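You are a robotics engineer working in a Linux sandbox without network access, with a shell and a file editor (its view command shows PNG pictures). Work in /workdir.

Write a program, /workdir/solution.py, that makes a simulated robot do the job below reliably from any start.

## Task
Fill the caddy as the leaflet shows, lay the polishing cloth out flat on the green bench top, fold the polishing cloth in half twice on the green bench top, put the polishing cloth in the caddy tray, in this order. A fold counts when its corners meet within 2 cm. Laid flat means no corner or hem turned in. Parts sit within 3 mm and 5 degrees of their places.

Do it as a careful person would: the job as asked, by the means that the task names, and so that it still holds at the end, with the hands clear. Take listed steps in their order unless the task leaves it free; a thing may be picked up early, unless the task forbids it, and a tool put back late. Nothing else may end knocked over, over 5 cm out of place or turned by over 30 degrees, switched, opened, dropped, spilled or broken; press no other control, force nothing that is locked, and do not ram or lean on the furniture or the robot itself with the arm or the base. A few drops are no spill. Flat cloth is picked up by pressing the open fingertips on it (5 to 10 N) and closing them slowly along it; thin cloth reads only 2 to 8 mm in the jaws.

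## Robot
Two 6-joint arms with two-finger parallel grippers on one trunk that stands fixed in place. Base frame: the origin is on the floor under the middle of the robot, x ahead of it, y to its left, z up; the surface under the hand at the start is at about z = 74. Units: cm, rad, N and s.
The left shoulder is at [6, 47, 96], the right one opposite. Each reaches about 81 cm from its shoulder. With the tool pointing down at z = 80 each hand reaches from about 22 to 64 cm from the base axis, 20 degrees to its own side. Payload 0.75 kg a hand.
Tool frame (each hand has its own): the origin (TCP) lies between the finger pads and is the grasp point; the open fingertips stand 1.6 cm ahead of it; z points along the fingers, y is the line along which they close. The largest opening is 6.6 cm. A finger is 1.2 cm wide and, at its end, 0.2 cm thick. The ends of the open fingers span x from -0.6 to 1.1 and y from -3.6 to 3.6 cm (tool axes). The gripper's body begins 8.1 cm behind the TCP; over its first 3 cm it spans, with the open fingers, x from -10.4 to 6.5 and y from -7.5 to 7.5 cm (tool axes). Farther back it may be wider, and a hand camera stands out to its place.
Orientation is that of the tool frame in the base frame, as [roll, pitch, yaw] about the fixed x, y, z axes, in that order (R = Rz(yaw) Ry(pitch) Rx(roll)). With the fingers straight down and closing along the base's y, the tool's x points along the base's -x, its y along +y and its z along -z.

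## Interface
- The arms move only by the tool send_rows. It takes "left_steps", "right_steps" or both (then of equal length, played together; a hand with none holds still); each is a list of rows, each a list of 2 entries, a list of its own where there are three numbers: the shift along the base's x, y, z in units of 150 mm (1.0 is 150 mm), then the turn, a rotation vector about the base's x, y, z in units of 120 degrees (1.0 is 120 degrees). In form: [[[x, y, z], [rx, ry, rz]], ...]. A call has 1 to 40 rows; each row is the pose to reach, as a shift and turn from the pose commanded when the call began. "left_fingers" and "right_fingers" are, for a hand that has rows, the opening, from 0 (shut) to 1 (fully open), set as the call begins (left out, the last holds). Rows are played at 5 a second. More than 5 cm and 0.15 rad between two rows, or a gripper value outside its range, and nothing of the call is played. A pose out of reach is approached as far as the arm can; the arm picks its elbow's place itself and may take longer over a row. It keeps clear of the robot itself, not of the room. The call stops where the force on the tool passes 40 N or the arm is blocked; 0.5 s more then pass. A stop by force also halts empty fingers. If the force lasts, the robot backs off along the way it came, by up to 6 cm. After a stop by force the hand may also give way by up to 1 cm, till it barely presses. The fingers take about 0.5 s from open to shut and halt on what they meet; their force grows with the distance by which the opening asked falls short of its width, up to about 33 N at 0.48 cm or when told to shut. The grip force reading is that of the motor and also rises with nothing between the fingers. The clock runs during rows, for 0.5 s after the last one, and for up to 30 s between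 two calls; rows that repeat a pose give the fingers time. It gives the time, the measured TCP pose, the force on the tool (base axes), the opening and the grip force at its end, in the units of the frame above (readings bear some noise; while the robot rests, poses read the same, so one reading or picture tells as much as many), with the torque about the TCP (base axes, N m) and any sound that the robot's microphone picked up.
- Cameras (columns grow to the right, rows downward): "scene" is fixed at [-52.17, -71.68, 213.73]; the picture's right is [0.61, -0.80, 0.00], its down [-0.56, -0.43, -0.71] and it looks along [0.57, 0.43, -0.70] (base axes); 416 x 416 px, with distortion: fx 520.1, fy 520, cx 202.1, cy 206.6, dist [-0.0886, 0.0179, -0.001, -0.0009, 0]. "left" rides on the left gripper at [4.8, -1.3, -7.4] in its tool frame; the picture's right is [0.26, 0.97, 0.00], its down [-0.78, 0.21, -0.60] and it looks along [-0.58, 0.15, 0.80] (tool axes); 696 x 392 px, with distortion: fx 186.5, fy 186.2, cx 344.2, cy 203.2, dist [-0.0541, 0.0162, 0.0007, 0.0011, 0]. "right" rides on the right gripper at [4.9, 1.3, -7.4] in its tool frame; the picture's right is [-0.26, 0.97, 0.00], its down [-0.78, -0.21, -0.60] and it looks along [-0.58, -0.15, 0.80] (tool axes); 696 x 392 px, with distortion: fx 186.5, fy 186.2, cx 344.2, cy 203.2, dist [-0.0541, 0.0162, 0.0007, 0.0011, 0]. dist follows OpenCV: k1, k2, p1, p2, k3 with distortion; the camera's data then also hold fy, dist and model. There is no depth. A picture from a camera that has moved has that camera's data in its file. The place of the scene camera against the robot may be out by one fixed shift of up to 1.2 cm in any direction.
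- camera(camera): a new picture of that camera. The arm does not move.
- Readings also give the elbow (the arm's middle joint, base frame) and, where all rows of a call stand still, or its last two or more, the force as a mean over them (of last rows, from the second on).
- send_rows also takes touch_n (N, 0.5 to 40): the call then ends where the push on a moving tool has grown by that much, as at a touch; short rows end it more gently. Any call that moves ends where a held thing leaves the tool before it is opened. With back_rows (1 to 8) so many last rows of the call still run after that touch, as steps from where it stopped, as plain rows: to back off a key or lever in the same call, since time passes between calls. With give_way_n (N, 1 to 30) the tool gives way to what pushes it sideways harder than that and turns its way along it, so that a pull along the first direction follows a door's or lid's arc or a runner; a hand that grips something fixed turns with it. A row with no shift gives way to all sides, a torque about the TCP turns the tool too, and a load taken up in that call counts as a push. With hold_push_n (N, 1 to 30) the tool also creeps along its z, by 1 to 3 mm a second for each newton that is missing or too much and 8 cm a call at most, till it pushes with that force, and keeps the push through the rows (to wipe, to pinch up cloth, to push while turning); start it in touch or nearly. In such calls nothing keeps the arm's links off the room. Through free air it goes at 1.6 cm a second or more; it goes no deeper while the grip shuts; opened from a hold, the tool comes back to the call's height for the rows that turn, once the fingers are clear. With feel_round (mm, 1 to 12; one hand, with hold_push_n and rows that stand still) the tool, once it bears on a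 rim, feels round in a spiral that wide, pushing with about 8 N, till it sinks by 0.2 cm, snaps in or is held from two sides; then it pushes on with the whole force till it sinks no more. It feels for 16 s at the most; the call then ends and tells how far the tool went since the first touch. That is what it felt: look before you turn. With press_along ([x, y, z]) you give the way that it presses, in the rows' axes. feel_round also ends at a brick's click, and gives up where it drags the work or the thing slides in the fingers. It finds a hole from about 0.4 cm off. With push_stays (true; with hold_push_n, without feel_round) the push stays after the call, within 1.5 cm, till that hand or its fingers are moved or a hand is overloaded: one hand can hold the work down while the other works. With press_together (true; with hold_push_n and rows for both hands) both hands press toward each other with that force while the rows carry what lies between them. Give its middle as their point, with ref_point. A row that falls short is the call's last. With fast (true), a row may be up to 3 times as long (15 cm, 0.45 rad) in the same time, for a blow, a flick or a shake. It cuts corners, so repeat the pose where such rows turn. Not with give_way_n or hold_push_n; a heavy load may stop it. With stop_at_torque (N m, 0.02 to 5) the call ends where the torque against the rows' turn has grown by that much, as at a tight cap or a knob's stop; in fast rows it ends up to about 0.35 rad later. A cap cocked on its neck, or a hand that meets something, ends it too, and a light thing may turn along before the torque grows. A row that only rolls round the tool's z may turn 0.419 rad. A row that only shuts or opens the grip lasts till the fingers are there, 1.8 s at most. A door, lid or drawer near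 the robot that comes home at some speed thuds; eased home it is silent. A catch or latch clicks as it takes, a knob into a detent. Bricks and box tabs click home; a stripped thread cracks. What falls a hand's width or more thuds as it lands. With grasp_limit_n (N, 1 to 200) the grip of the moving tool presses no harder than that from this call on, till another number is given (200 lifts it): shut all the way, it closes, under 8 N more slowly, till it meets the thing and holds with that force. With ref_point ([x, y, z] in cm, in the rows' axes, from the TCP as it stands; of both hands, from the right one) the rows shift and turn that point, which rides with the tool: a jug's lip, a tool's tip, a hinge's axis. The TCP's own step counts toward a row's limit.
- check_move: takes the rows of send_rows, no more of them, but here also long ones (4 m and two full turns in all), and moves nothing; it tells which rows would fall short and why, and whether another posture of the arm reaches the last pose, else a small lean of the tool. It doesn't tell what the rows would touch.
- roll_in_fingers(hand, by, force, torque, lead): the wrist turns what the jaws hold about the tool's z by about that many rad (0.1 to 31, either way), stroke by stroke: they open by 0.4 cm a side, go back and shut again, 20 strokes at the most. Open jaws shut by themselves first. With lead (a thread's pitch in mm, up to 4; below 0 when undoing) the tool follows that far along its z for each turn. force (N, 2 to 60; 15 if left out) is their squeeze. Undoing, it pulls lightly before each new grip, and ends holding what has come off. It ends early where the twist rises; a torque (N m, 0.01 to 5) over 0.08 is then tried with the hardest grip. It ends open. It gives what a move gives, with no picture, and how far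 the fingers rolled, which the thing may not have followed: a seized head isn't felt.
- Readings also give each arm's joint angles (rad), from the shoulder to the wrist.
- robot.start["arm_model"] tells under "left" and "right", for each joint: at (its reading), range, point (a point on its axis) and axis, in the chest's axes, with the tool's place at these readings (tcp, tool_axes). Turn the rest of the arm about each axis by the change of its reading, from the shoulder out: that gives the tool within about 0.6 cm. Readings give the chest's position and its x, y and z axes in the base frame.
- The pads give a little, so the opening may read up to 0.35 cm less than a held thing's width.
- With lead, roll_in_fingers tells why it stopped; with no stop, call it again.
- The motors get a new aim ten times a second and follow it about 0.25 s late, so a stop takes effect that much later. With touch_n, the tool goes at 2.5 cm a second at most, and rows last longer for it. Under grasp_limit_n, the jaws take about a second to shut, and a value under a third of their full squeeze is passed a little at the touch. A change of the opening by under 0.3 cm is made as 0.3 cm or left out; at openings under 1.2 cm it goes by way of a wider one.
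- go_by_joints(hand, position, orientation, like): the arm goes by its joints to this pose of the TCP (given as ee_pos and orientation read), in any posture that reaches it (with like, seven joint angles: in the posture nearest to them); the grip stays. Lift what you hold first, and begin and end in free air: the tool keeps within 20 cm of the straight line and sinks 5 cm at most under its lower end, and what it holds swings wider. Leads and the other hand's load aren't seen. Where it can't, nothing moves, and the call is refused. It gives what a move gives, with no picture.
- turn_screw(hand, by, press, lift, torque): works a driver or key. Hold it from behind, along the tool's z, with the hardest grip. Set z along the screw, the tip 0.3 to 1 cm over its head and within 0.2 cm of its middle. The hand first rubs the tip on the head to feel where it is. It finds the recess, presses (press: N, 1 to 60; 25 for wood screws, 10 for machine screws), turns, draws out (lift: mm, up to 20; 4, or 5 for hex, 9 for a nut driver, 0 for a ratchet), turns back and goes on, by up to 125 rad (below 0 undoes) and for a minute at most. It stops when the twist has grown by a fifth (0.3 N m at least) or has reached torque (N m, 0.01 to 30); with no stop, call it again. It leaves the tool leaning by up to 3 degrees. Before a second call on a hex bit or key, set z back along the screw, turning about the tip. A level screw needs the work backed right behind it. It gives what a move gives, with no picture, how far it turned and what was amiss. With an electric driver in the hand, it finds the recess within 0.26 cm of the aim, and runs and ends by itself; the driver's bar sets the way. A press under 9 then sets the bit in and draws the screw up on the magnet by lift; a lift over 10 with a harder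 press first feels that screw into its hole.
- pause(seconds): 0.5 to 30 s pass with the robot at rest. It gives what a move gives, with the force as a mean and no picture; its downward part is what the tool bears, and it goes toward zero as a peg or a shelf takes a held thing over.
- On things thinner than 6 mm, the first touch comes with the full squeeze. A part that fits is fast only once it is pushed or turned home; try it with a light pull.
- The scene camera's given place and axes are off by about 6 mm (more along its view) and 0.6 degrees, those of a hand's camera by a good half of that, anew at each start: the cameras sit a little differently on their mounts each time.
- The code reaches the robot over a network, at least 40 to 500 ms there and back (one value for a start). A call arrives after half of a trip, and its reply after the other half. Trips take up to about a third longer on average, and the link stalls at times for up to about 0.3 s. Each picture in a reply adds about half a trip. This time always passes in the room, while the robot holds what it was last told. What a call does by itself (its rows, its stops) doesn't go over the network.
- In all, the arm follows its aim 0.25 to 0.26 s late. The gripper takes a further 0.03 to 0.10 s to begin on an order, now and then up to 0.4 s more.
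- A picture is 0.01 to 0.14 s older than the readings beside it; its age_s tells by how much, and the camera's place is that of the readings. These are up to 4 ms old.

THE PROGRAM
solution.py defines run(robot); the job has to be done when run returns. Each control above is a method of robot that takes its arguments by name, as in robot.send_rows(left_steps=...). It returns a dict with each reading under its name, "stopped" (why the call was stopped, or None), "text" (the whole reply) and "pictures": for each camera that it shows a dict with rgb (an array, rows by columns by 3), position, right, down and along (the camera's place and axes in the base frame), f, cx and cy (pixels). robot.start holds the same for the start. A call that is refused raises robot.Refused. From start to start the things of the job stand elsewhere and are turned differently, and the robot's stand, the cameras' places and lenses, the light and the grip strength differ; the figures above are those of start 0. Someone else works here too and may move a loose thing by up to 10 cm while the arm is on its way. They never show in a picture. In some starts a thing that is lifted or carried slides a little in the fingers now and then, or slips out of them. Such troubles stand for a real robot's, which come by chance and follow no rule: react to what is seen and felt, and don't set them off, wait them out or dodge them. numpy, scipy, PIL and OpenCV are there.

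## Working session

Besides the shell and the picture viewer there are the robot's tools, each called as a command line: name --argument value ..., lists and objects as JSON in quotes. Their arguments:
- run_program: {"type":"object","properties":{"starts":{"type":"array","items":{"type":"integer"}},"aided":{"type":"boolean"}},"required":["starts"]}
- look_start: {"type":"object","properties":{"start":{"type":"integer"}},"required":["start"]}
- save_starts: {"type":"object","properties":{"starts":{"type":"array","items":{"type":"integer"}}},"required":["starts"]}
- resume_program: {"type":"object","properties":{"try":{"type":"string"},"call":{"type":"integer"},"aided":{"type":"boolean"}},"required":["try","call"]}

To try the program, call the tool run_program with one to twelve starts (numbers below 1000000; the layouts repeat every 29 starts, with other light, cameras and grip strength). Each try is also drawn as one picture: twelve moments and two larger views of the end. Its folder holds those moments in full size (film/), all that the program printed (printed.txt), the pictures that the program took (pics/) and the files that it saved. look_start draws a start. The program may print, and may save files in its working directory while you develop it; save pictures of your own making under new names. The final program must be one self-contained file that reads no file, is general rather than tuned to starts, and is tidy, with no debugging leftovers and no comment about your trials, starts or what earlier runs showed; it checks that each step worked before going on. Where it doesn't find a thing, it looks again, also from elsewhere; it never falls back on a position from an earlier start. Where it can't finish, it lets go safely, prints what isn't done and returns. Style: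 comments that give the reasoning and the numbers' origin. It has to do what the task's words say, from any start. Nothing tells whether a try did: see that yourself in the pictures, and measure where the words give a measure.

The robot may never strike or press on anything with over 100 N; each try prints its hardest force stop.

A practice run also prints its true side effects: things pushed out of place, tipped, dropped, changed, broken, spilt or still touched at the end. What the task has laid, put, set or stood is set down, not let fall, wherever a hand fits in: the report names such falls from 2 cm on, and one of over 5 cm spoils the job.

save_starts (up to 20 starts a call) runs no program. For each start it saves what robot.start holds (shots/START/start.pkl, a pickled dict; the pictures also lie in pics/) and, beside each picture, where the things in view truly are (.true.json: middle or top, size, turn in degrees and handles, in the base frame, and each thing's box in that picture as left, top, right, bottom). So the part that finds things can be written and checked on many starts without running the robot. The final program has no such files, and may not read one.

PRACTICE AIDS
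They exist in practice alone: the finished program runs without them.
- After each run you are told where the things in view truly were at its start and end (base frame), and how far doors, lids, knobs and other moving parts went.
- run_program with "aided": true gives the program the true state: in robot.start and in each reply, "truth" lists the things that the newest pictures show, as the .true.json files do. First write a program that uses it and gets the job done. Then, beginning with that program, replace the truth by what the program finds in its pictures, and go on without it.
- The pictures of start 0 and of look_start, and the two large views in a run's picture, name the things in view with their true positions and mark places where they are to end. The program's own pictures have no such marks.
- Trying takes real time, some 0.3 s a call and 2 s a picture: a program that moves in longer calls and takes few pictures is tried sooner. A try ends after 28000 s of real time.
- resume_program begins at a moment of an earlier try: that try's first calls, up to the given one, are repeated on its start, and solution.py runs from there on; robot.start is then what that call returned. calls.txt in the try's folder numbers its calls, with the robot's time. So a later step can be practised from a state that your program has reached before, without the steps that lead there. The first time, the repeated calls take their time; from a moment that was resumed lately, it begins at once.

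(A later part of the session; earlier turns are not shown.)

```bash
cd /workdir; cat src/l_fold.py
```

```text
# ---------------------------------------------------------------- folding the cloth

LEAN = 0.45                           # outward, it keeps the hands apart as they hold the strip's end
BESIDE = 3.2                          # how far from the strip's free corners the right hand holds it
DIP = 0.16                            # sets one fingertip a centimetre below the other
NARROWEST = 3.7                       # with narrower jaws at the bench's edge, the hand would touch the robot
SKEW = 16                             # degrees by which the strip points to the right
LOW = ((0.5, 0.4), (1, 1.2))          # a release that strokes a standing fold down
STEEP = ((0.15, 1.0), (1, 3.0))       # a release that tips a standing end over without dragging it


def has_shape(outline, length, width, slack):
    """Whether the outline is that of the cloth folded to this length and width.

    Layers that lie 2 cm apart make the outline 1 to 2 cm larger; a fold's bulge takes up some.
    """
    corners, gap = outline.quadrangle()
    excess = norm(corners - np.roll(corners, 1, 0)) - [length, width, length, width]
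    return gap < 1.3 + slack and excess.min() > -1.3 - slack and np.all(excess < np.add([1.3, 0.9] * 2, slack))


def shows_cloth(view, points):
    """The share of the points in sight where the view shows the cloth."""
    pixels = view.project(points, spread=3.0)
    free = sample(view.free, pixels) > 0.99
    return (free & (sample(yellow(view).astype(np.float32), pixels) > 0.5)).sum() / max(free.sum(), 1)


class Folding(Spreading):
    """Folds the spread cloth twice and lays it in the tray."""

    def __init__(self, work):
        super().__init__(work)
        self.tries = 0                # of the step at hand

    def run(self):
        """Take the steps in turn. Each needs the cloth in shape; where it isn't, it is spread anew."""
        steps = [(self.fold_once, None), (self.fold_again, (SIDE, SIDE / 2)), (self.put_in_tray, (SIDE / 2, SIDE / 2))]
        outline = self.look("heap")
        for start in range(4):
            outline = self.spread(outline, anew=start > 0)
            say("FLAT", self.rig.robot.n, self.rig.robot.t)
            stage, self.tries = 0, 0
            # What a fresh start hasn't made better is held to a looser measure.
            while self.tries < 3 and (has_shape(outline, *steps[stage][1], 0.2 * start) if stage else self.lies_flat(outline)):
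                try:
                    last = steps[stage][0].__name__  # say(
                    steps[stage][0](outline)
                    stage, self.tries = stage + 1, 0
                except Trouble as trouble:
                    say("TROUBLE", last, trouble); last = "trouble"
                    self.tries += 1
                    self.let_go()
                    if stage == 2:
                        self.clear_tray()
                if stage == len(steps):
                    return
                outline = self.look(last)
        raise Trouble("the cloth didn't keep its shape as it was folded")

    def sighted(self, pinch, outline, ends):
        """The pinch, moved to where the hand's own camera shows its side of the cloth to be."""
        if not np.isfinite(self.rate(pinch)):
            raise Trouble(f"the {pinch.arm.name} hand can't reach the cloth's side")
        view = self.hover(pinch, 8)
        shifts, fits = zip(*(outline.shift_in(view, end, 13.0) for end in ends))
        aside = outline.shift_in(view, pinch.tip, 6.0)[0] @ pinch.inward
        say("  sighted", pinch.arm.name, self.rig.robot.n, shifts[0][:2], shifts[1][:2], aside, fits, pinch.spot, np.degrees(pinch.tilt))
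        if fits[1] < 0.5 or norm(shifts[1]) > 2:
            raise Trouble("the cloth is not where it was")
        line = unit(ends[1] - ends[0])
        return pinch.moved(pinch.tip + line * (np.mean(shifts, axis=0) @ line) + pinch.inward * aside)

    def take_sides(self, outline, pinches):
        """Make a pinch on the left and on the right side at once, so that neither drags the cloth."""
        corners = outline.quadrangle()[0]
        pinches = [self.sighted(pinches[i], outline, corners[[i, 3 - i]]) for i in (1, 0)][::-1]
        empty = pinches
        for bias in BIASES:
            if self.pinch_up(*empty, bias=bias):
                return pinches
            empty = [pinch for pinch in pinches if not self.holds(pinch.arm, PLEAT)]
            for pinch in empty:
                self.rig.jaws(pinch.arm, pinch.opening)
        raise Trouble("the cloth's sides couldn't be pinched up")

    def fold_once(self, outline):
        """Fold to a strip along x, with the fold on the left.

        Lifted by the middles of two hems, the halves hang side by side and are drawn out on each other.
        """
        corners = outline.quadrangle()[0]
        # The near half comes to lie on top, and would be a little wider, above all at the right hand.
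        middles = [far + unit(near - far) * (SIDE / 2 + more)
                   for (near, far), more in ((corners[[0, 3]], 0.1), (corners[[1, 2]], 0.4))]
        line = unit(middles[1] - middles[0])
        left, right = self.take_sides(outline, [
            Pinch(arm, middle, line * arm.side, middle + line * arm.side * 1.4, heading(line), WIDE)
            for arm, middle in zip(self.rig.arms, middles)])
        # It is laid askew, so that its free near corners come to the bench's edge and its fold doesn't.
        line, way = toward(-SKEW), toward(-90 - SKEW)
        ends = [[self.scene.front + 5.1, -1.0, BENCH_Z] + way * WIDE / 2 + line * (1.4 + along)
                for along in (0, norm(right.spot - left.spot) + 0.3)]
        self.lay([glide(end, way, (SIDE - WIDE) / 2, 3) + [end + 0.9 * UP] for end in ends], [heading(line)] * 2)
        self.release({arm: -3 * way for arm in self.rig.arms})
        self.near = (ends[0] + ends[1]) / 2 + 6 * way

    def end_at(self, arm, outline, line, aside):
        """The point of the strip's near end that lies so far aside from the hand's own corner."""
        inward = np.cross(line, UP) * arm.side
        corner = outline.quadrangle()[0][int(arm is self.right)]
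        # The corner itself is rounded, so the end is measured a little way from it.
        abreast = outline.points[np.abs((outline.points - corner) @ inward - max(aside, 1.8)) < 0.8]
        return corner + inward * aside + line * ((abreast - corner) @ line).min()

    def over_edge(self, hem, x):
        """The right hand with its outer fingertip at x, below the bench's top, and its inner one on the strip."""
        # Square to the edge but for 5 degrees, which keep the wrist within its range.
        scoop = Pinch(self.right, hem, AHEAD, np.r_[x + MAX_OPENING / 2, hem[1] + 0.2, 0], -1.48, MAX_OPENING, DIP, 0.1)
        scoop.pose = lifted(scoop.pose, 0.2 - MAX_OPENING * DIP)
        return scoop

    def draw_hems(self, scoop, stroke):
        """Bear on the strip, draw it along by the stroke, and raise the outer fingertip over the bench's edge."""
        arm = self.right
        self.touch_down([scoop])
        self.press([scoop], 1, 3)
        say("  down", tipz(scoop), true_cloth(self))
        # The outer fingertip ends on the bench's front, and the hand swings outward for the rest.
        inner = tips_of(arm.pose)[0] + arm.width / 2
        opening = max(inner - stroke - self.scene.front, NARROWEST)
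        swing = max(tips_of(arm.pose)[0] - self.scene.front - opening / 2 + V["extra"], 0)
        self.press([scoop], opening / MAX_OPENING, 4, slide=swing / 3, dips=[-swing / 30])
        for _ in range(3):
            say("   drawing", stroke, opening, swing, tipz(scoop), arm.grip, true_cloth(self))
            if arm.width < opening + 0.35:
                break
            self.press([scoop], opening / MAX_OPENING, 3, slide=0.25)
        self.rig.look(arm)  # say(
        # Pressed on the bench's front, the fingertip would catch there. So it backs off as it rises:
        # by what the arm has given way, and a little more.
        spot = at_height(tips_of(arm.pose), BENCH_Z + V["rise"]) - V["back"] * AHEAD
        upright = rot_of(np.cross(UP, scoop.across) * 0.11) @ scoop.pose[1]
        self.lines({arm: [on_tips(spot, upright)]}, 4, hold=2, opening={arm: max(arm.width, opening)})
        say("  risen", tipz(scoop), true_cloth(self)); self.rig.look(arm)

    def draw_back(self, outline, line, distance):
        """Draw the strip away from the bench's edge, with a fingertip that bears on its far part."""
        spot = outline.middle + 7 * line
        drag = Pinch(self.right, spot, -line, spot - 2 * line, heading(line) + np.pi / 2, PINCH, 0.1)
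        self.hover(drag, 4)
        self.touch_down([drag])
        self.press([drag], 1, 3)
        self.press([drag], 1, 4, slide=distance + 0.4)                 # the arm gives way by 0.4 cm
        self.lines({self.right: [lifted(self.right.pose, 5)]}, 8)
        say("  drawn back", distance, true_cloth(self))

    def take_corners(self, outline, line):
        """Scoop up both layers beside their corners, at the bench's edge.

        On the bench, a fingertip rides over the lower hem and a pinch takes the top layer alone.
        But a fingertip that bears on the strip draws both layers along. So the inner one draws their
        hems against the outer one, which stands before the bench and then rises from under them.
        """
        arm, seen = self.right, self.end_at(self.right, outline, line, BESIDE)
        hem = seen
        for _ in range(5):
            view = self.hover(self.over_edge(hem, self.scene.front - 0.7), 5.5)
            self.see_front([view])
            shift, fit = outline.shift_in(view, seen, 4.5, hem - seen)
            hem, front = seen + shift, self.scene.front
            say("  end", self.rig.robot.n, hem[:2], fit, front, true_cloth(self))
            if fit < 0.5 or not -0.7 < hem[0] - front < MAX_OPENING - 1.5:
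                raise Trouble("the strip's end is not at the bench's edge")
            x = min(front - 0.7, hem[0] - 0.4)
            # The last stroke goes on well beyond the finger, as the lower hem may lie back a little.
            if hem[0] - front < 0.9:
                self.draw_hems(self.over_edge(hem, x), hem[0] - front + V["more"])
                break
            self.draw_hems(self.over_edge(hem, x), hem[0] - front - 0.2)
            hem = np.r_[max(hem[0] - 2.3, front + 0.2), hem[1:]]
        # The hand rises a little as it shuts, or its inner fingertip would draw the top layer into a pleat.
        # Once the hems stand upright, the outer finger stays put, or it would curl them over.
        pose = arm.goal
        for opening, back, rise in V["steps"]:
            self.lines({arm: [(pose[0] + [-back, 0, rise], pose[1])]}, 4, hold=1, opening={arm: opening})
            say("   rising", tips_of(arm.pose), arm.width, true_cloth(self)); self.rig.look(arm)
        self.rig.shut(arm)
        say("  shut", tips_of(arm.pose), arm.width, self.rig.robot.t, true_cloth(self)); self.rig.look(arm)
        # Lowered and drawn aside, the end lies straight again and the left hand has room.
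        self.rig.move(arm, (pose[0] + [0.3, -0.5, 1.1], pose[1]), speed=6, hold=1)
        say("  down", arm.width, true_cloth(self)); self.rig.look(arm)
        # Two layers read 0.24 cm and one 0.17 cm, with the hem. As grips differ, later tries ask for less.
        if not self.holds(arm, 0.195 - 0.02 * self.tries):
            raise Trouble("the strip's corners couldn't be scooped up")

    def scoop_up(self, scoop, shove=0.0, rise=0.0):
        """Shut the jaws on the cloth's edge, with the outer fingertip first shoved against it."""
        arm = scoop.arm
        self.touch_down([scoop])
        self.press([scoop], 1, 5)
        if shove:
            self.press([scoop], 1, 4, slide=-shove)
        # Between the steps the hand sinks, which keeps its outer fingertip down.
        for opening in np.arange(scoop.opening - 1, 1.1, -1):
            self.press([scoop], opening / scoop.opening, 2, sink=0.7 * scoop.dip)
            if arm.width > opening + 0.45 and arm.grip > 8:
                raise Trouble(f"the {arm.name} hand's fingertip has caught")
        say("  nearly", tipz(scoop))
        if rise:
            self.lines({arm: [lifted(arm.pose, rise)]}, 4, hold=1)
            self.rig.shut(arm)
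        else:
            self.press([scoop], 0, 3)
        say("  shut", tipz(scoop), true_cloth(self)); self.rig.look(arm)

    def take_fold(self, outline, line, shift):
        """The left hand scoops up the near end of the strip's fold, whose bulge keeps it off the bench."""
        seen = self.end_at(self.left, outline, line, 0.8)
        end = seen + shift
        scoop = Pinch(self.left, end, AHEAD, end + AHEAD * (WIDE / 2 - 0.65), np.pi / 2, WIDE, 0.17, LEAN)
        view = self.hover(scoop)
        self.see_front([view])
        shift, fit = outline.shift_in(view, seen - np.cross(UP, line), 4.0, shift)
        end = seen + shift
        say("  fold end", self.rig.robot.n, shift[:2], fit, end)
        if fit < 0.5 or end[0] < self.scene.front - 0.7:
            raise Trouble("the left hand can't reach the strip's end")
        # Its outer fingertip has to stand on the bench, if need be on the cloth: beside it, it would catch.
        scoop = scoop.moved(end + AHEAD * max(self.scene.front + 1.1 - end[0], 0))
        self.scoop_up(scoop, rise=V["lrise"])
        return scoop.hold

    def within_reach(self, arm, spot):
        """The spot, drawn up to 3 cm toward the shoulder if the fingertips can't get there."""
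        for short in np.arange(0, 3.1, 0.5):
            nearer = spot - short * flat(arm.bearing(spot))
            if self.holding(arm, nearer + 0.5 * flat(arm.bearing(spot)), 0.0, LEAN) is not None:
                break
        return nearer

    def fold_again(self, outline):
        """Turn the strip's near end over onto its far one, to a square with that fold toward the robot."""
        corners = outline.quadrangle()[0]
        line = unit(corners[2:].sum(0) - corners[:2].sum(0))
        overhang = self.scene.front - self.end_at(self.right, outline, line, BESIDE)[0]
        if overhang > 0.3:            # a hem that droops would go under the fingertip
            self.draw_back(outline, line, overhang + 0.5)
            outline = self.look("drawn")
            corners = outline.quadrangle()[0]
            line = unit(corners[2:].sum(0) - corners[:2].sum(0))
        across = np.cross(UP, line)
        self.take_corners(outline, line)
        drawn = min(self.scene.front - 2.4 - corners[1, 0], 0) * AHEAD            # the whole strip has followed
        place = at_height(tips_of(self.right.pose), BENCH_Z)
        holders = {self.right: 0.0}   # how far to the left of the right hand each hand is

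        def lead(spots, turn, speed, hold=1, lean=LEAN):
            self.carry({arm: [(self.within_reach(arm, spot + flat(turn + np.pi / 2) * aside), turn + arm.side * np.pi / 2)
                              for spot in spots] for arm, aside in holders.items()}, speed, hold, lean)

        try:
            # With less slack than this, the hands would pull against each other and jump as they open.
            holders = {self.left: (self.take_fold(outline, line, drawn) - place) @ across + V["taut"], **holders}
            lead([place + 2 * line + 6 * UP], heading(line), 7)
            bared = np.array([place + line * x + across * y for x in (0, 0.5, 1) for y in np.arange(1, 6, 0.5)])
            share = shows_cloth(self.rig.look(self.right), bared)
            say("  lifted", self.rig.robot.n, self.left.width, self.right.width, "stayed", share, holders[self.left], true_cloth(self))
            if share > 0.5:
                raise Trouble("the lower layer stayed on the bench")
        except Trouble:
            # Laid back, the strip can be taken up again.
            if self.left in holders:
                with suppress(Trouble):
                    lead([place + 0.5 * line + 0.8 * UP], heading(line), 7, lean=(LEAN + 0.1, 0.15))
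            else:
                self.release({self.left: -0.3 * AHEAD}, WIDE + 0.5)
            self.release({arm: -line for arm in holders}, 3.0, STEEP)
            raise
        # The far end is out of the left hand's reach, so the strip is drawn nearer first.
        back = place + line * (self.scene.front - 2.6 - place[0])
        lead([back + 3 * line + 8.5 * UP, back + 11.3 * UP], heading(line), 9)
        say("  dragged", true_cloth(self))
        lead([back + 4 * line + 12.5 * UP, back + 9.5 * line + 11.5 * UP], heading(line), 9, 3)
        corner, turn = self.far_end(back + 15 * line, line)
        # Let go, the corners reach 2.3 cm beyond the jaws. Scooped askew, they are 0.7 cm farther aside.
        end, line, upright = corner + rot_z(turn) @ [-2.3, BESIDE + 0.2, 0], flat(turn), (LEAN, V["lean"])
        lead([end - 7 * line + 8 * UP, end - 2.5 * line + 4 * UP, end - 0.7 * line + 2 * UP, end + 0.9 * UP], turn, 7, 2, upright)
        say("  laid", end, tips_of(self.right.pose), tips_of(self.left.pose), self.left.force, true_cloth(self)); self.rig.look(self.right)
        # The left hand leans far back, so its rear finger tips the end over as it rises.
        self.release({self.left: 1.5 * line}, 2.4, STEEP)
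        self.rig.settle(self.right, self.right.goal, 0.2, 2)
        say("  left off", tips_of(self.right.pose), true_cloth(self)); self.rig.look(self.right)
        self.release({self.right: V["way"] * line}, V["open"], V["steep"])
        say("  released", tips_of(self.right.pose), true_cloth(self))
        self.near = corner + [-8, 8, 0]

    def far_end(self, beyond, line):
        """The right corner of the strip's far end, and that end's turn, as the right hand sees them."""
        outline = Outline([self.rig.look(self.right)], self.scene)
        points = outline.points[~outline.hidden & ((outline.points - beyond) @ line > 0)]
        if len(points) < 40:
            raise Trouble("the strip's far end was not seen")
        left, right = (at_height(points[(points @ flat(heading(line) + way)).argmax()], BENCH_Z) for way in (0.8, -0.8))
        say("  far", self.rig.robot.n, left, right, true_cloth(self))
        return right, np.clip(heading(left - right) - np.pi / 2, heading(line) - 0.13, heading(line) + 0.13)

    def see_tray(self):
        """A view from above the tray, which also tells where the caddy stands now."""
        self.work.park(self.right)
        view = self.view_of(self.left, in_caddy(self.scene.caddy, (TRAY_X + 2, 0, 0)), 26)
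        origin, rot, count = self.work.caddy_in(view, (8, 5, 3, 2.5), (1.0, 0.03))
        say("  caddy", self.rig.robot.n, count, origin[:2] - self.scene.caddy[:2], heading(rot[:, 0]) - self.scene.caddy[2])
        if count >= 35:
            self.scene.move_caddy(np.r_[origin[:2], heading(rot[:, 0])])
        return view, count

    def take_side(self, outline, along):
        """Scoop up the square by its left side, so far from the middle, and lift that; return where, and its line."""
        arm, corners = self.left, outline.quadrangle()[0]
        line = unit(corners[3] - corners[0])
        middle, inward = (corners[0] + corners[3]) / 2 + along * line, np.cross(line, UP)
        abreast = outline.points[np.abs((outline.points - middle) @ line) < 1.0]
        edge = middle + inward * ((abreast - middle) @ inward).min()
        opening, dip, shove, rise = V["side"]
        scoop = Pinch(arm, edge, inward, edge + (opening / 2 - 0.7) * inward, heading(line), opening, dip)
        say("  side", V["side"], along, self.rate(scoop), scoop.spot, scoop.tilt, true_cloth(self))
        if not np.isfinite(self.rate(scoop)):
            raise Trouble("the left hand can't reach the folded cloth")
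        shift, fit = outline.shift_in(self.hover(scoop), edge, 6)
        if fit < 0.5:
            raise Trouble("the cloth is not where it was")
        scoop = scoop.moved(edge + inward * (shift @ inward))
        self.scoop_up(scoop, shove, rise)
        start = at_height(tips_of(arm.pose), BENCH_Z)
        self.carry({arm: [(start + height * UP, heading(line)) for height in (2.5, 6)]}, 6, lean=0.2)
        bared = np.array([scoop.tip + line * x + inward * y for x in np.arange(0, 3.1, 0.5) for y in (0.9, 1.3)])
        share = shows_cloth(self.rig.look(arm), bared)
        say("  up", self.rig.robot.n, start, scoop.tip, line, arm.width, "stayed", share, true_cloth(self))
        if share > 0.5:
            self.carry({arm: [(start + 1.2 * UP, heading(line))]}, 6, lean=0.2)
            self.release({arm: -inward}, 1.8, LOW)
            raise Trouble("the cloth's lower half stayed on the bench")
        return start, line

    def put_in_tray(self, outline):
        """Draw the square over the caddy's wall by the middle of its left side."""
        if self.see_tray()[1] < 15:
            self.work.look_again()
        arm, caddy = self.left, self.scene.caddy
        # Nearer to the second fold, the halves lie closer together.
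        start, _ = self.take_side(outline, -1.2 * self.tries)
        # Its right side stays on the bench, then on the wall: hanging free, it would fall open.
        wall = -CADDY_HALF[1]
        way = [start + [0, 1.5, 6]] + [in_caddy(caddy, (TRAY_X + 1, y, z)) for y, z in (
            (wall + 1, 7), (wall + 7, 7), (3, 4.5), (6.3, 2.6), (6.8, 1.8))]
        self.carry({arm: [(spot, caddy[2]) for spot in way]}, 7, lean=0.2)
        say("  drawn", tips_of(arm.pose), true_cloth(self)); self.rig.look(arm)
        self.release({arm: flat(caddy[2] + np.pi / 2)}, 1.8, LOW)
        say("  in tray", true_cloth(self))
        outline = self.by_tray()
        reach = np.abs((outline.points - in_caddy(self.scene.caddy, (TRAY_X, 0, 0))) @ rot_z(self.scene.caddy[2]))[:, :2].max()
        # Seen from above, the tray's rim is 10.3 cm from its middle.
        if outline.area < 100 or reach > 11.2 or not has_shape(outline, SIDE / 2, SIDE / 2, 0.8):
            raise Trouble("the cloth doesn't lie folded in the tray")
        self.work.park(arm)

    def by_tray(self):
        """The outline of what lies of the cloth in the tray and round it."""
        view = self.see_tray()[0]
        outline = Outline([view], self.scene, in_tray=True)
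        outline.views = [view]; corners, gap = outline.quadrangle(); say("TRAY", self.rig.robot.n, self.rig.robot.t, round(outline.area / SIDE ** 2, 3), norm(corners - np.roll(corners, 1, 0)), round(float(gap), 2), corners[:, :2] - self.scene.caddy[:2], true_cloth(self))
        return outline

    def clear_tray(self):
        """After a mishap: if the cloth lies in the tray or over its wall, lift it back onto the bench."""
        for bias in BIASES:
            outline = self.by_tray()
            if outline.area < 40 or (outline.points[:, 1] - self.scene.caddy[1]).max() < -CADDY_HALF[1] - 0.5:
                return
            cells = (outline.middle + grid(*[np.arange(-12, 12.1, 0.75)] * 2, 0.0)).reshape(-1, 3)
            room = np.minimum(outline.depth(cells), self.scene.caddy_distance(cells + 4 * UP) - 2)
            spot = cells[room.argmax()]
            floor = CADDY_FLOOR * (spot[1] > self.scene.caddy[1] - CADDY_HALF[1])
            pinch = Pinch(self.left, spot, AHEAD, spot, np.pi / 2, 5.0)
            pinch.pose = lifted(pinch.pose, floor + 0.3)
            self.work.go(self.left, lifted(pinch.pose, 8), opening=pinch.opening)
            if self.pinch_up(pinch, bias=bias):
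                self.rig.move(self.left, lifted(pinch.pose, 8), speed=10)
            self.let_go()
        raise Trouble("the cloth couldn't be taken out of the tray again")
V = dict(taut=0.0, lrise=0.0, side=(5.0, 0.25, 1.6, 0.0), more=2.0, rise=0.9, back=0.35, lean=0.3, extra=0.3, way=3.5, open=WIDE, steep=STEEP, steps=((3.0, 0, 0.35), (2.2, 0, 0.6), (1.3, 0.35, 0.7)))  # say(
```

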